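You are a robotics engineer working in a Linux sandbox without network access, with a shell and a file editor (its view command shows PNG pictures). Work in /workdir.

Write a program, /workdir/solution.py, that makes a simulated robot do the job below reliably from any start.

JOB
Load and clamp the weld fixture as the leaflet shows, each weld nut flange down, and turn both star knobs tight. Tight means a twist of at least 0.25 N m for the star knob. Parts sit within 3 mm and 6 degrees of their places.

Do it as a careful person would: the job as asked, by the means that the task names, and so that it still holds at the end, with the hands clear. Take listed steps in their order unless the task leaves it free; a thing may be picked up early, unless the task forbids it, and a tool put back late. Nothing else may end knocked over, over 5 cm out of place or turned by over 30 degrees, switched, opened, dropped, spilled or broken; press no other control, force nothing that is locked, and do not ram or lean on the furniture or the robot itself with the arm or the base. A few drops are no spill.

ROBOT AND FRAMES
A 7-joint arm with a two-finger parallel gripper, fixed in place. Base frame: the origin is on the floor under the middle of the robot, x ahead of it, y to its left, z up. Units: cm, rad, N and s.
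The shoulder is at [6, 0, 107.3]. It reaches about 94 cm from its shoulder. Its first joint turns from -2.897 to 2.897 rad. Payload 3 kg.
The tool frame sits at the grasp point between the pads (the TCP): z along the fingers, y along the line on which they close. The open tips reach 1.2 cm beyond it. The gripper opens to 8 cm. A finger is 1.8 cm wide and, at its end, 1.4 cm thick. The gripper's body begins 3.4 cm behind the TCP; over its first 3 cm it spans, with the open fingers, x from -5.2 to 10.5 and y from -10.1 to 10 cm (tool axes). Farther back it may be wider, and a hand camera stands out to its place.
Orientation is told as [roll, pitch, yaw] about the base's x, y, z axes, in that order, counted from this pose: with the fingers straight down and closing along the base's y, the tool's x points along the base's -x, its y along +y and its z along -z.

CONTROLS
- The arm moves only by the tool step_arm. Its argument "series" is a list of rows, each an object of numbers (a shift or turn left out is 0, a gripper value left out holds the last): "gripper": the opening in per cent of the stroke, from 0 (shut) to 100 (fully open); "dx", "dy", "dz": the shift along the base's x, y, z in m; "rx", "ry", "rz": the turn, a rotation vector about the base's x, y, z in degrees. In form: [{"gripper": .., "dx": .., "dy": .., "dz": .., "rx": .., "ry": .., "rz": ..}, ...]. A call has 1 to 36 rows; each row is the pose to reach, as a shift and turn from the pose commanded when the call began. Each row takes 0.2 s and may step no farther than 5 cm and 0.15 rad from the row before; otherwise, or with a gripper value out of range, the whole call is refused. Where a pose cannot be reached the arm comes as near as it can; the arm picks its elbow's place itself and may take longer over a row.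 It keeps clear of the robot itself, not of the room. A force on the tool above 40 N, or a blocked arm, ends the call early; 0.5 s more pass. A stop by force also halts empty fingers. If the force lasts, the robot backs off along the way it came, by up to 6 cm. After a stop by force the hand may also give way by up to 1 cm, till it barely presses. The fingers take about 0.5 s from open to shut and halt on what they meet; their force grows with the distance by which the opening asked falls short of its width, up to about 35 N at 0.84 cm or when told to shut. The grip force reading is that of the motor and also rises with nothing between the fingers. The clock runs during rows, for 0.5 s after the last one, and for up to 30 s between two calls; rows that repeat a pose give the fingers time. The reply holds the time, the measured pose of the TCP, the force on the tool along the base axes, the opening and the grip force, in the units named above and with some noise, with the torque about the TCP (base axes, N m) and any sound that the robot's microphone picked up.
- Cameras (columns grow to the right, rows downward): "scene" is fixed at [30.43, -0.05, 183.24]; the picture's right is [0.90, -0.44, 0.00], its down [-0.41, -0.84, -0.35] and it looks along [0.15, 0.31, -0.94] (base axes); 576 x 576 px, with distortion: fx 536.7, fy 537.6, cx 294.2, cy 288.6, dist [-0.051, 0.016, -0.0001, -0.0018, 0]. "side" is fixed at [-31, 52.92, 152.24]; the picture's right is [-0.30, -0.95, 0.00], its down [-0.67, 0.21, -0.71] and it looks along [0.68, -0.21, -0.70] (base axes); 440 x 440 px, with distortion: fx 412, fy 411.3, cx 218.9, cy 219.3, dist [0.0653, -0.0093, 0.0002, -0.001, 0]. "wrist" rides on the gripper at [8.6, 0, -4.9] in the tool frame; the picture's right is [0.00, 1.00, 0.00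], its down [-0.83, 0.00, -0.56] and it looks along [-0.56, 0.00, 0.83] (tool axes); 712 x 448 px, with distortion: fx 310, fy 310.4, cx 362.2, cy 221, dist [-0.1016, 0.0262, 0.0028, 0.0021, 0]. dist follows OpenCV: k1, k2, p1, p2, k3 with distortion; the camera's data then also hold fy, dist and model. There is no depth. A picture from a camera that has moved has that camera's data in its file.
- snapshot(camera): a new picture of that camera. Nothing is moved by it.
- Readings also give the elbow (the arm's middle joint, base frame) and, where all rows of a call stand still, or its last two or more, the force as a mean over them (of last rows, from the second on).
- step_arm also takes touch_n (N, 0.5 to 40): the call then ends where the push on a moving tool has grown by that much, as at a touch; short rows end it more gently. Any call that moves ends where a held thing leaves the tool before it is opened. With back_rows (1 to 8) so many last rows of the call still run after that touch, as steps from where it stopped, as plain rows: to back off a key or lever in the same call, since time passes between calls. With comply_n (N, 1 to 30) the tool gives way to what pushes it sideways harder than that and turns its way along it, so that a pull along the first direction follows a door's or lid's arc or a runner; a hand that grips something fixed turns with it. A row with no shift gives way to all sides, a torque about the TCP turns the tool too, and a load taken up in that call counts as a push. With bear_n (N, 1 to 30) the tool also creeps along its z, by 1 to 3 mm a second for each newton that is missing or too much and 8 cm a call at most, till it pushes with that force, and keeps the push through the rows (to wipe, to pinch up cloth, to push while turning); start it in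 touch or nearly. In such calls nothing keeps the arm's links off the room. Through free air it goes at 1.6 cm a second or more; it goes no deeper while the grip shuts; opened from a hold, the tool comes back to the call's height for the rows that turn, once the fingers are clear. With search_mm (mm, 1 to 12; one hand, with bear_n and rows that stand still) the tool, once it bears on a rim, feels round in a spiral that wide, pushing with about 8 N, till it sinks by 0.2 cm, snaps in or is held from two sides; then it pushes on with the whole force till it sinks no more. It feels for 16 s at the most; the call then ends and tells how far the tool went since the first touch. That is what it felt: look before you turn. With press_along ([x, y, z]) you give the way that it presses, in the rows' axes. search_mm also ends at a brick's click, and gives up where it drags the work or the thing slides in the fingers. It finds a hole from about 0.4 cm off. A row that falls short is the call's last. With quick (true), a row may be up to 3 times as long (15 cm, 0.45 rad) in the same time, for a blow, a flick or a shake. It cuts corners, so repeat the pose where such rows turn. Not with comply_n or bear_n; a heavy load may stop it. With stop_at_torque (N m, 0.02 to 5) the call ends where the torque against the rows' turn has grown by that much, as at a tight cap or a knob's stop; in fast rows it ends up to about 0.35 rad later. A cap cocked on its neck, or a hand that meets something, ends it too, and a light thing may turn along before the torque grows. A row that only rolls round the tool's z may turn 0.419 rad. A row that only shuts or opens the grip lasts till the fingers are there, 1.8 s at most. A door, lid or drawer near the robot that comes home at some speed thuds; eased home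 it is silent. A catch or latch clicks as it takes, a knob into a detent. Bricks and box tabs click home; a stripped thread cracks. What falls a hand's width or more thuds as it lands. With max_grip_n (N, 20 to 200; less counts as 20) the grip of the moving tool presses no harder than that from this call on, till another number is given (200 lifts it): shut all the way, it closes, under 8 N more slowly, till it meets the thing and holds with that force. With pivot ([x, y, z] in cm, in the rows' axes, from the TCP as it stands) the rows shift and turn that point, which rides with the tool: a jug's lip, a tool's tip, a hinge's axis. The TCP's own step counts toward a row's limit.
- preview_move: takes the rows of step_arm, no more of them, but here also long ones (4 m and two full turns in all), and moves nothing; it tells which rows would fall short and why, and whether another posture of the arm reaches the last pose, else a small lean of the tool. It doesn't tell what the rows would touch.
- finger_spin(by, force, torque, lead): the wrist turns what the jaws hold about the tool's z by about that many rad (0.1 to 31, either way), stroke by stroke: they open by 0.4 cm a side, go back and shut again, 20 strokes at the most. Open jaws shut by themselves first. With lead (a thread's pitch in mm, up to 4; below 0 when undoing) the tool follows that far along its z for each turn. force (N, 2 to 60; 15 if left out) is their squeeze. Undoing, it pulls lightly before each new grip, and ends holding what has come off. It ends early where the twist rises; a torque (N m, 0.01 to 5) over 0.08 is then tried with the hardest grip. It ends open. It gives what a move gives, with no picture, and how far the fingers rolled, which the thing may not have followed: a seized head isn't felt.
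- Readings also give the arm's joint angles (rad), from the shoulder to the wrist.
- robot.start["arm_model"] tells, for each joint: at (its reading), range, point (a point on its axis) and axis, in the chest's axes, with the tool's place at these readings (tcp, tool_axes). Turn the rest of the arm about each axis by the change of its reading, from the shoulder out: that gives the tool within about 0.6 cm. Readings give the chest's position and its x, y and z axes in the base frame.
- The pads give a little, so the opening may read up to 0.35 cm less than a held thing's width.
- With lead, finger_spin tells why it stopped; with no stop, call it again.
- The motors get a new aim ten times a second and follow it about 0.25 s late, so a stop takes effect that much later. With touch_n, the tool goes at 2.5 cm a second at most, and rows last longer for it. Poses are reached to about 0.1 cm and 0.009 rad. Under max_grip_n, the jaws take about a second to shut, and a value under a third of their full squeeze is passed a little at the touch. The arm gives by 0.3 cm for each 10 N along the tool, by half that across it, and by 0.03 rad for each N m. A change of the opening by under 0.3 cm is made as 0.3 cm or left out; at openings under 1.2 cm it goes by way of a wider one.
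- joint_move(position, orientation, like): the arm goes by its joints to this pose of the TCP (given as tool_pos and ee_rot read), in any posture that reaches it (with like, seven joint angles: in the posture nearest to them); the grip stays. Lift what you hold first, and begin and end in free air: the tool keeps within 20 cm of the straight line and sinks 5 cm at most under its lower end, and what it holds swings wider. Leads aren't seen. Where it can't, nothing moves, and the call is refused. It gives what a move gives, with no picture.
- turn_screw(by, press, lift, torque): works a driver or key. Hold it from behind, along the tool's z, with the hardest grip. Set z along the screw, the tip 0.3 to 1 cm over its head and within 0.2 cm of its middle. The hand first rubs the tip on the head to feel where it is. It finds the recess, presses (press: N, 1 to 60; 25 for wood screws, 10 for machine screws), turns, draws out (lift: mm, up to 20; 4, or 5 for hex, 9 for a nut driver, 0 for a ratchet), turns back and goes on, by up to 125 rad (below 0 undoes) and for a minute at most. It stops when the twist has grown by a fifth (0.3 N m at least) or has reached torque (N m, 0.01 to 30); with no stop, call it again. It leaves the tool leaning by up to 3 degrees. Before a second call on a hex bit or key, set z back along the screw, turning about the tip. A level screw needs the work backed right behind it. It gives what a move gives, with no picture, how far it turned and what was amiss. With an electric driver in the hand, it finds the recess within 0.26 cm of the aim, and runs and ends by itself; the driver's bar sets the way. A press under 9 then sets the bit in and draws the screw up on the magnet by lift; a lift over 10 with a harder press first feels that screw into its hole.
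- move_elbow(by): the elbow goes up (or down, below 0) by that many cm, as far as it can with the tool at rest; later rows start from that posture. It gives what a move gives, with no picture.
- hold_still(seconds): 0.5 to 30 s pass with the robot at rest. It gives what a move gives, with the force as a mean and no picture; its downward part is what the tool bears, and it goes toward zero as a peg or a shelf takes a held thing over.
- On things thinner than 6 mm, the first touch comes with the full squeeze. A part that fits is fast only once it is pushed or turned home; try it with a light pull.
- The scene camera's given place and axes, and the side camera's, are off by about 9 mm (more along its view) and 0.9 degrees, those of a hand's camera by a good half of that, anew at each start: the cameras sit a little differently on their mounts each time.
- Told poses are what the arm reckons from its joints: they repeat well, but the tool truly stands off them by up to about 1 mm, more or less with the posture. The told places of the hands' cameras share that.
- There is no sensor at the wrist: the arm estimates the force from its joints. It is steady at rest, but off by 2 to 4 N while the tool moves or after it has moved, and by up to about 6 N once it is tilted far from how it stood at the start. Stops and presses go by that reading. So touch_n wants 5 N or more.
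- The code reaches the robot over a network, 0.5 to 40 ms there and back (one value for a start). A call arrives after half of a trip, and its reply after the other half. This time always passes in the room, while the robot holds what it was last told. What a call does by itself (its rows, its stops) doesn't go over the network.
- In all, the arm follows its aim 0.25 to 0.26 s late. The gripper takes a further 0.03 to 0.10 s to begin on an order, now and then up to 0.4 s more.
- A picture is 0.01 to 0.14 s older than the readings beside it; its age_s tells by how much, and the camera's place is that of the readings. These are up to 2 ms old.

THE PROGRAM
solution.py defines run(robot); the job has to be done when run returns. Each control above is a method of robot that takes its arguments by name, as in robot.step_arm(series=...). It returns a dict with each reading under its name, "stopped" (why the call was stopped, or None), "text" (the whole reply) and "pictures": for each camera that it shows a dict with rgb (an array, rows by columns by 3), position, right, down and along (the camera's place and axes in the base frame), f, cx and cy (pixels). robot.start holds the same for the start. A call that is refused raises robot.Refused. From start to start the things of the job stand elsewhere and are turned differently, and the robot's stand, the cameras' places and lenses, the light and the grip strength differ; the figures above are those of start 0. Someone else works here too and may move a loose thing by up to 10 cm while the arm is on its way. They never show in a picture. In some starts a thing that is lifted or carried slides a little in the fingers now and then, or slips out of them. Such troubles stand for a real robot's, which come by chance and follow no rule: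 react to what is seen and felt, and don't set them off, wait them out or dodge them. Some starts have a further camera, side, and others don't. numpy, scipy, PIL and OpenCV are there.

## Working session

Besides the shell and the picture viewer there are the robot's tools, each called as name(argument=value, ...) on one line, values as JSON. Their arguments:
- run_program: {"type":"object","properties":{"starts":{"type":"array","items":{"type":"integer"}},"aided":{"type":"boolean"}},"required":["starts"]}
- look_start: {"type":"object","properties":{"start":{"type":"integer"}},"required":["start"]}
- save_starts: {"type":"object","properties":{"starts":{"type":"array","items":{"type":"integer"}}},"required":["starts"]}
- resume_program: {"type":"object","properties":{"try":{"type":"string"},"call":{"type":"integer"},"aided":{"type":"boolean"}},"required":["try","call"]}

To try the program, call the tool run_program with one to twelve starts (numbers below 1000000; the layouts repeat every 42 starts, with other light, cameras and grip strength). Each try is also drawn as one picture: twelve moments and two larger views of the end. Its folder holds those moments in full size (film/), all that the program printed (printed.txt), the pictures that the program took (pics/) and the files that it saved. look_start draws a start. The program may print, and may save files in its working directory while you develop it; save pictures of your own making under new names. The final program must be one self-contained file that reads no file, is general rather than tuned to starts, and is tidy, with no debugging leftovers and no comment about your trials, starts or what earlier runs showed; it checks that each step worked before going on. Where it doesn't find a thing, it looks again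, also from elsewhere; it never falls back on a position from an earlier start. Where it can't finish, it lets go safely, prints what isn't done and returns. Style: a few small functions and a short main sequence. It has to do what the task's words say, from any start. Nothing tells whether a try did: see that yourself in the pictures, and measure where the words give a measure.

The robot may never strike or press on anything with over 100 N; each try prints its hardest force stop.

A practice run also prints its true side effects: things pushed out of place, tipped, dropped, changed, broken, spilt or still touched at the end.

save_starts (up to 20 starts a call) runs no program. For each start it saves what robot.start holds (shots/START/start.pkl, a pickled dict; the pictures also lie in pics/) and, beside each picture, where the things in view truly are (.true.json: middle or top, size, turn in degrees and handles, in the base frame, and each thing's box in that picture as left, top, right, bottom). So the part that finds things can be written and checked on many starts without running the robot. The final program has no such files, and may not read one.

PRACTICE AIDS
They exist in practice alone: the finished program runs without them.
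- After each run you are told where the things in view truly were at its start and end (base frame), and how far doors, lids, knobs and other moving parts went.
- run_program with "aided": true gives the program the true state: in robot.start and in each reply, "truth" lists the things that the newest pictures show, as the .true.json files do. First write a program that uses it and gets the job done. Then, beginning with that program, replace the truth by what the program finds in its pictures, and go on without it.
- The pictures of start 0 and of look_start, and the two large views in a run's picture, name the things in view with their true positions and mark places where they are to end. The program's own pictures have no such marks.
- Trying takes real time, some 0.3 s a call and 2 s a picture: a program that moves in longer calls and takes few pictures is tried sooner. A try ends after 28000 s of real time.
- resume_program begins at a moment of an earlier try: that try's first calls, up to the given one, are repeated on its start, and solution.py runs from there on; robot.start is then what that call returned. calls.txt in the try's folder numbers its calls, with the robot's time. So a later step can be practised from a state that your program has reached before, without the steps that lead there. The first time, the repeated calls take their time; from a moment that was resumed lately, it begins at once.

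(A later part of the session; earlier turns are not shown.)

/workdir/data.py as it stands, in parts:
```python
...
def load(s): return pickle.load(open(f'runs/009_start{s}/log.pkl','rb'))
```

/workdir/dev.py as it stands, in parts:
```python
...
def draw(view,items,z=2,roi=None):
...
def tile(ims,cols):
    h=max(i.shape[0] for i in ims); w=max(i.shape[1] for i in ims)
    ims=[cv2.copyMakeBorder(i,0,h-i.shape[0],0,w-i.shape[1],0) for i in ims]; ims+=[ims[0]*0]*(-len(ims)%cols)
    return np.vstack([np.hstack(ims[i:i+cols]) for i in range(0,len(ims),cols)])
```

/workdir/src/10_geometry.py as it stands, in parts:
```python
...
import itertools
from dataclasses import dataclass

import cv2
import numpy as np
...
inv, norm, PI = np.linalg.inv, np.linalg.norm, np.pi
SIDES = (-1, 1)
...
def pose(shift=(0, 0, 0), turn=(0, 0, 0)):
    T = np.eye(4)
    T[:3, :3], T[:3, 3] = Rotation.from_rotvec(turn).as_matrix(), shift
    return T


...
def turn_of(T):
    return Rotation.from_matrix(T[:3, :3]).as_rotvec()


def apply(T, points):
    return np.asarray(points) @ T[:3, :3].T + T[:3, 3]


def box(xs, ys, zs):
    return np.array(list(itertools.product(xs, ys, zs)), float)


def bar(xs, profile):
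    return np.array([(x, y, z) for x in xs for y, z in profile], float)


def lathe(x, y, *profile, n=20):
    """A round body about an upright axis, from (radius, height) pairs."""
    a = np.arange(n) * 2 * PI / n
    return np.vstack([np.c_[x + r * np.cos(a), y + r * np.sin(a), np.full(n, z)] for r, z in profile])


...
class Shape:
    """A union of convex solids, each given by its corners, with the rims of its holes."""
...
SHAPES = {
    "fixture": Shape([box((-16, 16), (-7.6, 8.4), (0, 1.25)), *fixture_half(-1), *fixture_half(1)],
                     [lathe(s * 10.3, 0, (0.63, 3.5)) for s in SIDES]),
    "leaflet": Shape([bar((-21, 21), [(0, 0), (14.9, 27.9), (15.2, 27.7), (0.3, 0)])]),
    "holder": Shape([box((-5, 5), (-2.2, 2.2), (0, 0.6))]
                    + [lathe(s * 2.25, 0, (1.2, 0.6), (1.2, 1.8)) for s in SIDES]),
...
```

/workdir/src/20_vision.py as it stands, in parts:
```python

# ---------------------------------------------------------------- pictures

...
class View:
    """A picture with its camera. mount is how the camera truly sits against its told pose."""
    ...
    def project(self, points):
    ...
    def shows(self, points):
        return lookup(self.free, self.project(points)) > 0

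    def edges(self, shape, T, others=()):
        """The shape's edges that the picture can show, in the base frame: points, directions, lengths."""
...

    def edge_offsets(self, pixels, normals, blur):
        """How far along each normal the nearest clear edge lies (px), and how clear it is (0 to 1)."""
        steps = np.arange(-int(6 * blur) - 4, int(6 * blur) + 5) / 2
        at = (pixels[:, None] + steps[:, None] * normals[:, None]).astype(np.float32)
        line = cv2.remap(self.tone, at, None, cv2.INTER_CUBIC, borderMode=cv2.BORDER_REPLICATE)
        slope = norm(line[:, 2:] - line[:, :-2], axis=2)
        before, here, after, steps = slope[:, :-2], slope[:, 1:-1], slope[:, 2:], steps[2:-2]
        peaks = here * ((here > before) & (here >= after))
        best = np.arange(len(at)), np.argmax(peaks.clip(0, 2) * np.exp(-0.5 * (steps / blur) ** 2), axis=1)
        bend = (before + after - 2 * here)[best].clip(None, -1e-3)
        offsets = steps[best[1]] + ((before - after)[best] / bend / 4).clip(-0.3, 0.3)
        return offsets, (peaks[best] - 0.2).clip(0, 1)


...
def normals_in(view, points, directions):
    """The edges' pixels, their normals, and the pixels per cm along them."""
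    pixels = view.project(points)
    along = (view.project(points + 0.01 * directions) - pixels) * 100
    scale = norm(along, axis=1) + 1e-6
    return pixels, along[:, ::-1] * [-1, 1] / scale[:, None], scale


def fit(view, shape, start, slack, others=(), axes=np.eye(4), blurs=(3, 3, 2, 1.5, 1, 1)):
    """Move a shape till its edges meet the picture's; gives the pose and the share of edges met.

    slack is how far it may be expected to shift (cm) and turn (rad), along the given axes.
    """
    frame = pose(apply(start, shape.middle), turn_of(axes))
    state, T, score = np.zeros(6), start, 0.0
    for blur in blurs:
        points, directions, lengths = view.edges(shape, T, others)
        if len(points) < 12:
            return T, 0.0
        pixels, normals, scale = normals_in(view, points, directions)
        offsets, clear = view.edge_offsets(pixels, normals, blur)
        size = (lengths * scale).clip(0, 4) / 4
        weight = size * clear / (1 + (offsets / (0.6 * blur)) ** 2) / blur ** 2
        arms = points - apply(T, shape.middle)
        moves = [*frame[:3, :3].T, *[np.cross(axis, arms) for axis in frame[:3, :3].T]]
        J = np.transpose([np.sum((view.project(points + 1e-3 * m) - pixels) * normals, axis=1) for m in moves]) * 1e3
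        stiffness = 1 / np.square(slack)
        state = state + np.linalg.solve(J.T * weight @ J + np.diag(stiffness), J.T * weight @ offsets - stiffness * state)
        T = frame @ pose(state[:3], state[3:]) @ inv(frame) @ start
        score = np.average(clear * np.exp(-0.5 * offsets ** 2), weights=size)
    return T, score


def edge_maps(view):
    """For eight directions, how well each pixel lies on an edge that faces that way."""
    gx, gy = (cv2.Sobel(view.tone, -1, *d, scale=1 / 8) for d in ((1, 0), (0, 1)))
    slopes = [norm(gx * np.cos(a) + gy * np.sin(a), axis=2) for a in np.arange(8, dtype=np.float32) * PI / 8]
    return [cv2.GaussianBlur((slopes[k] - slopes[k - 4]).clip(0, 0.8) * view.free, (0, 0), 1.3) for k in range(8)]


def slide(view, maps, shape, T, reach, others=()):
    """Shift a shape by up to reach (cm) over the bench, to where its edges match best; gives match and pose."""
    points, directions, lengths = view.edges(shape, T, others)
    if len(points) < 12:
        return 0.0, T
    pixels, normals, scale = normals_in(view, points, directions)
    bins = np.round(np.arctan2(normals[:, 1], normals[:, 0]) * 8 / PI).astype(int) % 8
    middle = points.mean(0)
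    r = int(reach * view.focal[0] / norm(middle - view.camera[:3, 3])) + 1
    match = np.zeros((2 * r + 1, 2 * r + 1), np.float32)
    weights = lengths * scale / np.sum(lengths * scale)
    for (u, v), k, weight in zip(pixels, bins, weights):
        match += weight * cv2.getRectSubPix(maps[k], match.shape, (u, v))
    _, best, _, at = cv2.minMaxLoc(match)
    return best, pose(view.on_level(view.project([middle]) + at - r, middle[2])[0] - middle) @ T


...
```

View /workdir/v/first.png

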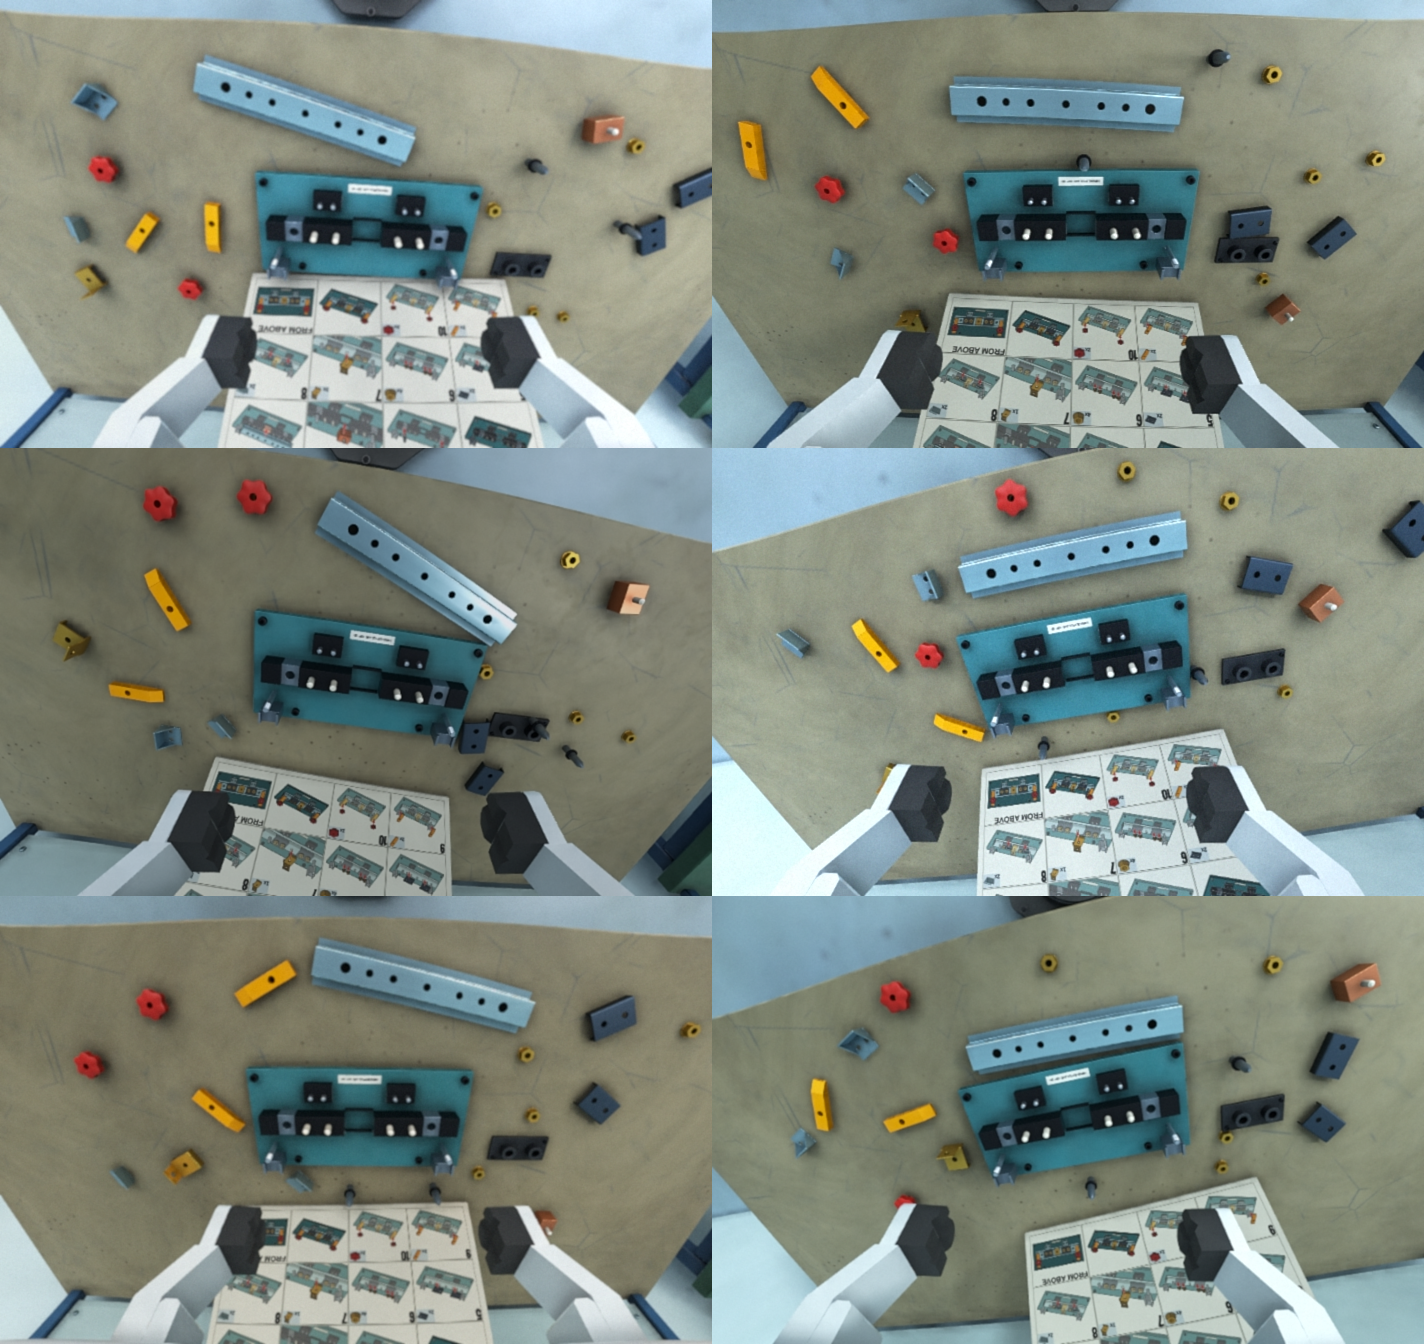

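View /workdir/v/pins.png

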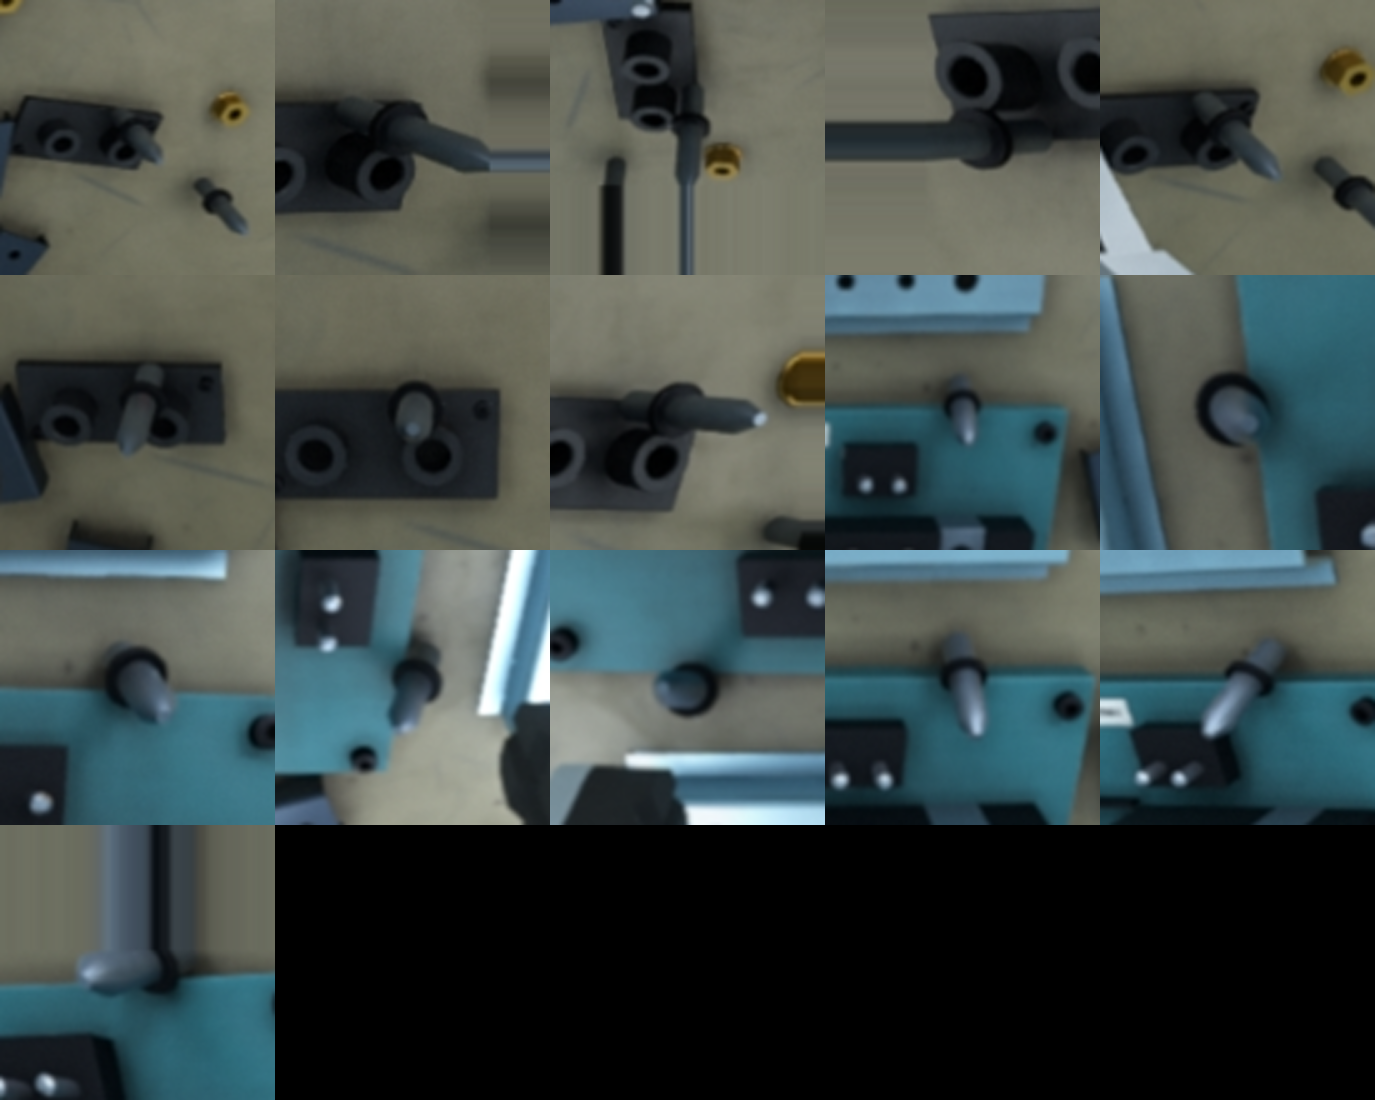

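```bash
cd /workdir && python - <<'EOF'
import re
p='src/20_vision.py'; s=open(p).read()
a=s.index('def fit(view'); b=s.index('def edge_maps')
s=s[:a]+'''def fit(views, shape, start, slack, others=(), axes=np.eye(4), blurs=(3, 3, 2, 1.5, 1, 1)):
    """Move a shape till its edges meet those in the pictures; gives the pose and the share of edges met.

    slack is how far it may be expected to shift (cm) and turn (rad), along the given axes.
    """
    frame = pose(apply(start, shape.middle), turn_of(axes))
    state, T, stiffness = np.zeros(6), start, 1 / np.square(slack)
    for blur in blurs:
        A, b, met, total = np.diag(stiffness), -stiffness * state, 0, 1
        for view in views:
            points, directions, lengths = view.edges(shape, T, others)
            if len(points) < 12:
                continue
            pixels, normals, scale = normals_in(view, points, directions)
            offsets, clear = view.edge_offsets(pixels, normals, blur)
            size = (lengths * scale).clip(0, 4) / 4
            weight = size * clear / (1 + (offsets / (0.6 * blur)) ** 2) / blur ** 2
            arms = points - apply(T, shape.middle)
            moves = [*frame[:3, :3].T, *[np.cross(axis, arms) for axis in frame[:3, :3].T]]
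            J = 1e3 * np.array([np.sum((view.project(points + 1e-3 * m) - pixels) * normals, axis=1) for m in moves])
            A, b = A + J * weight @ J.T, b + J * weight @ offsets
            met, total = met + np.sum(size * clear * np.exp(-0.5 * offsets ** 2)), total + size.sum()
        state = state + np.linalg.solve(A, b)
        T = frame @ pose(state[:3], state[3:]) @ inv(frame) @ start
    return T, met / total


'''+s[b:]
a=s.index('def edge_maps'); b=s.index('def slide')
s=s[:a]+s[b:]
s=s.replace('def slide(view, maps, shape','def slide(view, shape').replace('cv2.getRectSubPix(maps[k]','cv2.getRectSubPix(view.edge_maps[k]')
s=s.replace('''    def edge_offsets(self''','''    @cached_property
    def edge_maps(self):
        """For eight directions, how well each pixel lies on an edge that faces that way."""
        gx, gy = (cv2.Sobel(self.tone, -1, *d, scale=1 / 8) for d in ((1, 0), (0, 1)))
        slopes = [norm(gx * np.cos(a) + gy * np.sin(a), axis=2) for a in np.arange(8, dtype=np.float32) * PI / 8]
        return [cv2.GaussianBlur((slopes[k] - slopes[k - 4]).clip(0, 0.8) * self.free, (0, 0), 1.3) for k in range(8)]

    def edge_offsets(self''')
open(p,'w').write(s)
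p='src/10_geometry.py'; s=open(p).read()
s=s.replace('from dataclasses import dataclass\n','from dataclasses import dataclass\nfrom functools import cached_property\n')
open(p,'w').write(s)
EOF
cat src/10* src/20* > lib.py
cat > t2.py <<'EOF'
import lib as S,numpy as np,cv2,data,dev
from scipy.optimize import minimize
from lib import *
# leaflet + holder dims
ims=[]
for s in data.STARTS:
    d=data.load(s); F=d['F']; V=[S.View(o['pictures']['wrist'],d['mount'],op) for tag,o,op in d['log']]
    sh=Shape([bar((-21,21),[(0,0),(14.9,27.9),(15.2,0)])]); fx=type('o',(),dict(pose=F,shape=SHAPES['fixture']))
    c=[slide(V[0],sh,F@pose((x,y,0)),3,[fx]) for x in range(-20,21,4) for y in range(8,29,4)]
    c.sort(key=lambda x:-x[0])
    r=[fit(V[:1],sh,T,(3,3,.05,.002,.002,.1),[fx],blurs=(8,5,3,2,1.5)) for m,T in c[:5]]
    T,sc=max(r,key=lambda x:x[1]); T2,sc2=fit(V,sh,T,(3,3,.3,.05,.002,.1),[fx],axes=F)
    print(s,[round(x[1],2) for x in r].__repr__().replace('np.float64',''),(inv(F)@T)[:3,3].round(1),(inv(F)@T2)[:3,3].round(1),np.degrees(turn_of(inv(F)@T2)).round(1),round(sc2,2))
    if s in(3,26): ims+=[dev.draw(V[i],[(sh,T2)],z=1) for i in (0,7,9)]
cv2.imwrite('v/a.png',dev.tile(ims,2))
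EOF
time python t2.py
```

```text
3 [(0.78), (0.79), (0.8), (0.6), (0.61)] [-2.9  9.4  0. ] [-3.   9.1  0.5] [-2.  0.  2.] 0.85
4 [(0.78), (0.76), (0.78), (0.9), (0.77)] [ 1.3 14.8  0. ] [ 1.1 14.5  0.3] [-1.2  0.1 -3. ] 0.8
7 [(0.91), (0.91), (0.42), (0.43), (0.49)] [-13.4  20.3  -0. ] [-13.5  20.    0.4] [-2.1 -0.1 -6.8] 0.69
8 [(0.89), (0.89), (0.76), (0.78), (0.9)] [ 1.9 21.   0. ] [ 1.9 20.7  0.4] [-1.6  0.  -4. ] 0.91
10 [(0.9), (0.9), (0.9), (0.83), (0.84)] [-0.6 16.7  0. ] [-0.6 16.5  0.4] [-1.7  0.1  1.2] 0.86
13 [(0.92), (0.62), (0.92), (0.84), (0.92)] [ 1.5 17.7  0. ] [ 1.6 17.4  0.5] [-1.8  0.2  2.1] 0.8
14 [(0.4), (0.82), (0.36), (0.37), (0.4)] [-6.2 20.2  0.1] [-6.2 19.8  0.5] [-1.7 -0.2  5.7] 0.73
26 [(0.89), (0.89), (0.89), (0.89), (0.52)] [-0.7 16.   0.1] [-0.7 15.8  0.4] [-1.1 -0.1  0.4] 0.84
33 [(0.83), (0.83), (0.83), (0.78), (0.83)] [-10.3  16.7   0.1] [-10.4  16.3   0.6] [-2.1  0.1 -1.5] 0.75
36 [(0.95), (0.95), (0.36), (0.6), (0.95)] [ 5.5 18.   0. ] [ 5.6 17.7  0.4] [-1.2 -0.   4.7] 0.8
real	0m6.095s
user	0m6.108s
sys	0m0.136s
```

View /workdir/v/a.png

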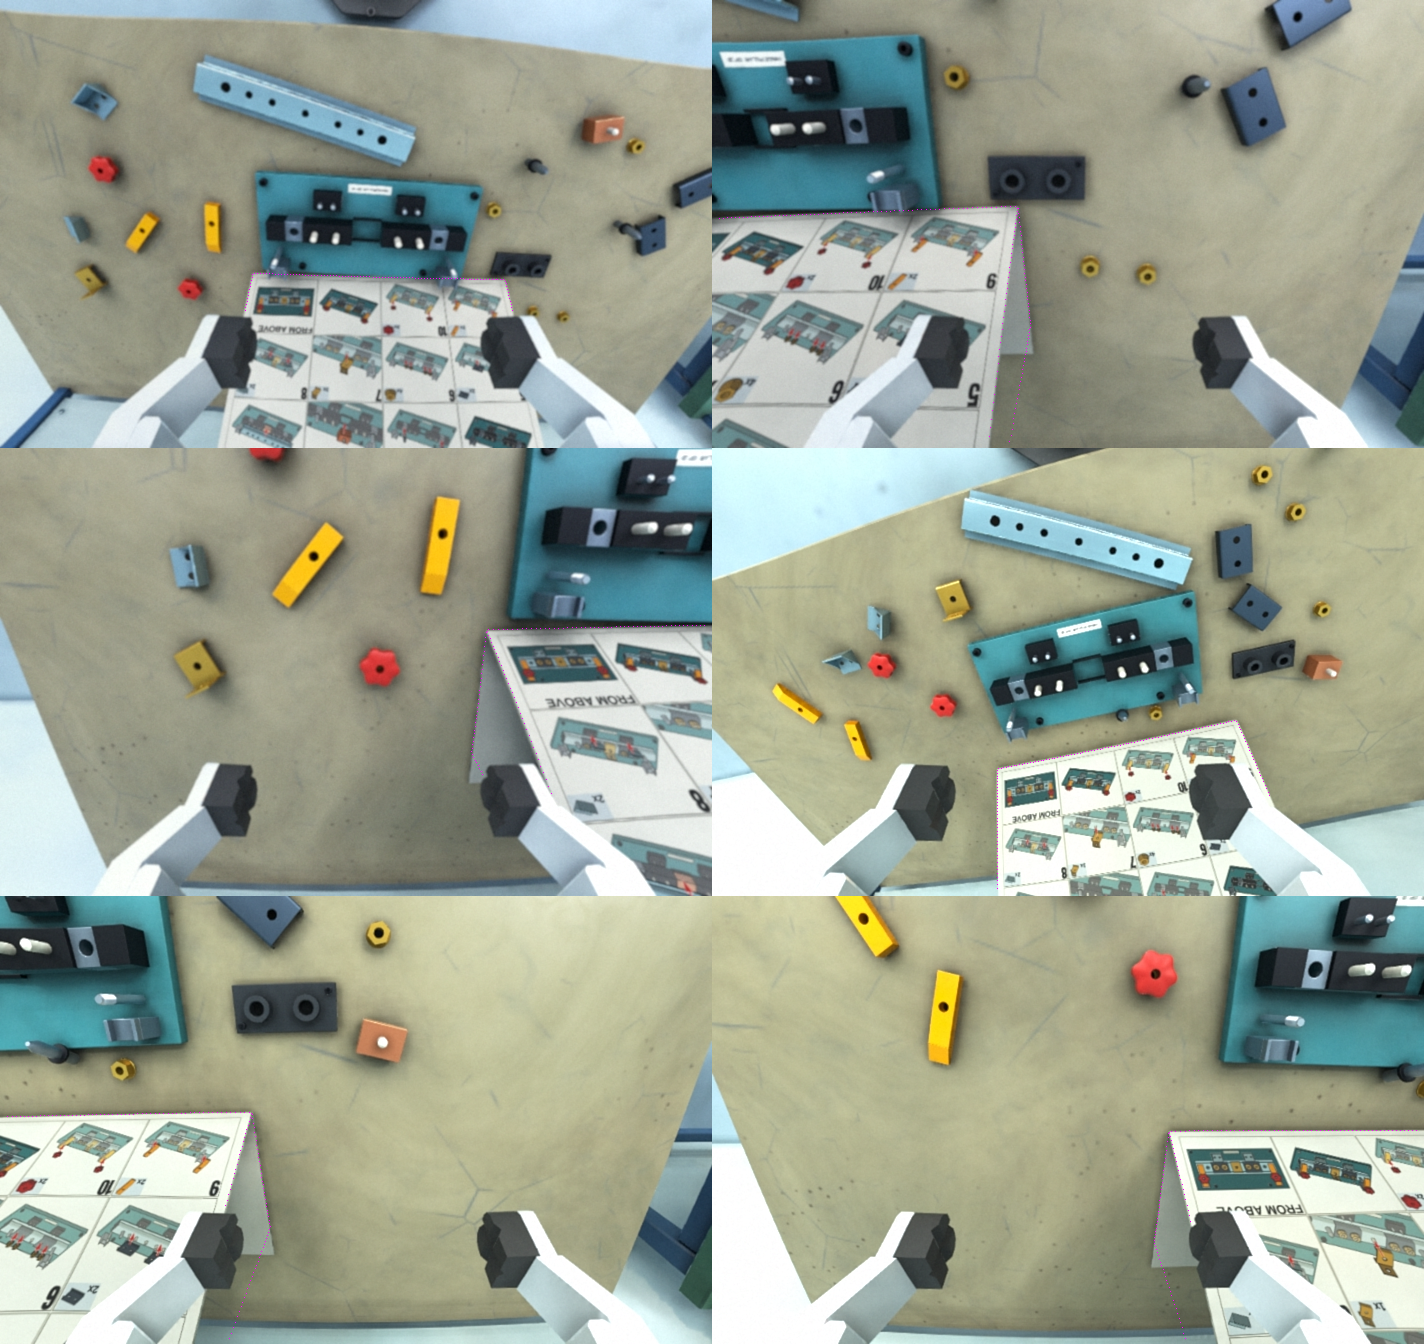

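```bash
cd /workdir && cat > t2.py <<'EOF'
import lib as S,numpy as np,cv2,data,dev
from scipy.optimize import minimize
from lib import *
def mk(p): return Shape([box((-p[0], p[0]), (-p[1], p[1]), (0, 0.6))]+ [lathe(s * p[2], 0, (p[3], 0.6), (p[3], p[4])) for s in SIDES],[lathe(s*p[2],0,(p[5],p[4])) for s in SIDES])
D=[]
p=np.array([5,2.2,2.25,1.15,2.4,.65])
for s in (3,7,10,13,14,26):
    d=data.load(s); F=d['F']; V=[S.View(o['pictures']['wrist'],d['mount'],op) for tag,o,op in d['log']]
    sh=mk(p); T=slide(V[7],sh,F@pose((-26,5,0)),4)[1]
    V=[v for v in V if v.shows(apply(T,sh.corners)).all()]
    T,sc=fit(V,sh,T,(1,1,.02,.001,.001,.1)); print(s,len(V),(inv(F)@T)[:3,3].round(2),np.degrees(turn_of(inv(F)@T)).round(1),round(sc,2)); D.append((V,T))
def cost(p): 
    sh=mk(p); return -np.mean([fit(V,sh,T,(1,1,.02,.001,.001,.1),blurs=(1.5,1))[1] for V,T in D[:6:2]+D[5:]])
for it in range(2):
  for i in range(6):
    c=[(cost(p+np.eye(6)[i]*dd),dd) for dd in (np.array([-.3,-.15,0,.15,.3])/(1+2*it))]; p[i]+=min(c)[1]
  print(p,min(c))
V,T=D[-1]; ims=[]
for v in V[:6]:
    u=v.project([T[:3,3]])[0].astype(int); ims.append(dev.draw(v,[(mk(p),T)],z=3,roi=(max(0,u[0]-80),max(0,u[1]-60),min(712,u[0]+80),min(448,u[1]+60))))
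cv2.imwrite('v/a.png',dev.tile(ims,3))
EOF
time python t2.py
```

```text
3 6 [-2.618e+01  5.490e+00 -2.000e-02] [ 0.  -0.  -0.1] 0.49
7 5 [-2.62e+01  5.43e+00 -1.00e-02] [ 0. -0. -0.] 0.58
10 6 [-2.624e+01  5.450e+00 -2.000e-02] [ 0.  0. -0.] 0.57
13 6 [-25.96   5.48  -0.04] [ 0.   0.  -0.1] 0.49
14 7 [-2.624e+01  5.430e+00 -2.000e-02] [0.  0.  0.4] 0.46
26 6 [-2.617e+01  5.500e+00 -2.000e-02] [-0.   0.   0.1] 0.59
[4.85 2.2  2.1  1.   2.1  0.5 ] (np.float64(-0.5824477116138603), np.float64(-0.15))
[4.8 2.2 2.1 1.1 2.  0.6] (np.float64(-0.6507262326779732), np.float64(0.09999999999999999))
real	0m7.887s
user	0m7.818s
sys	0m0.232s
```

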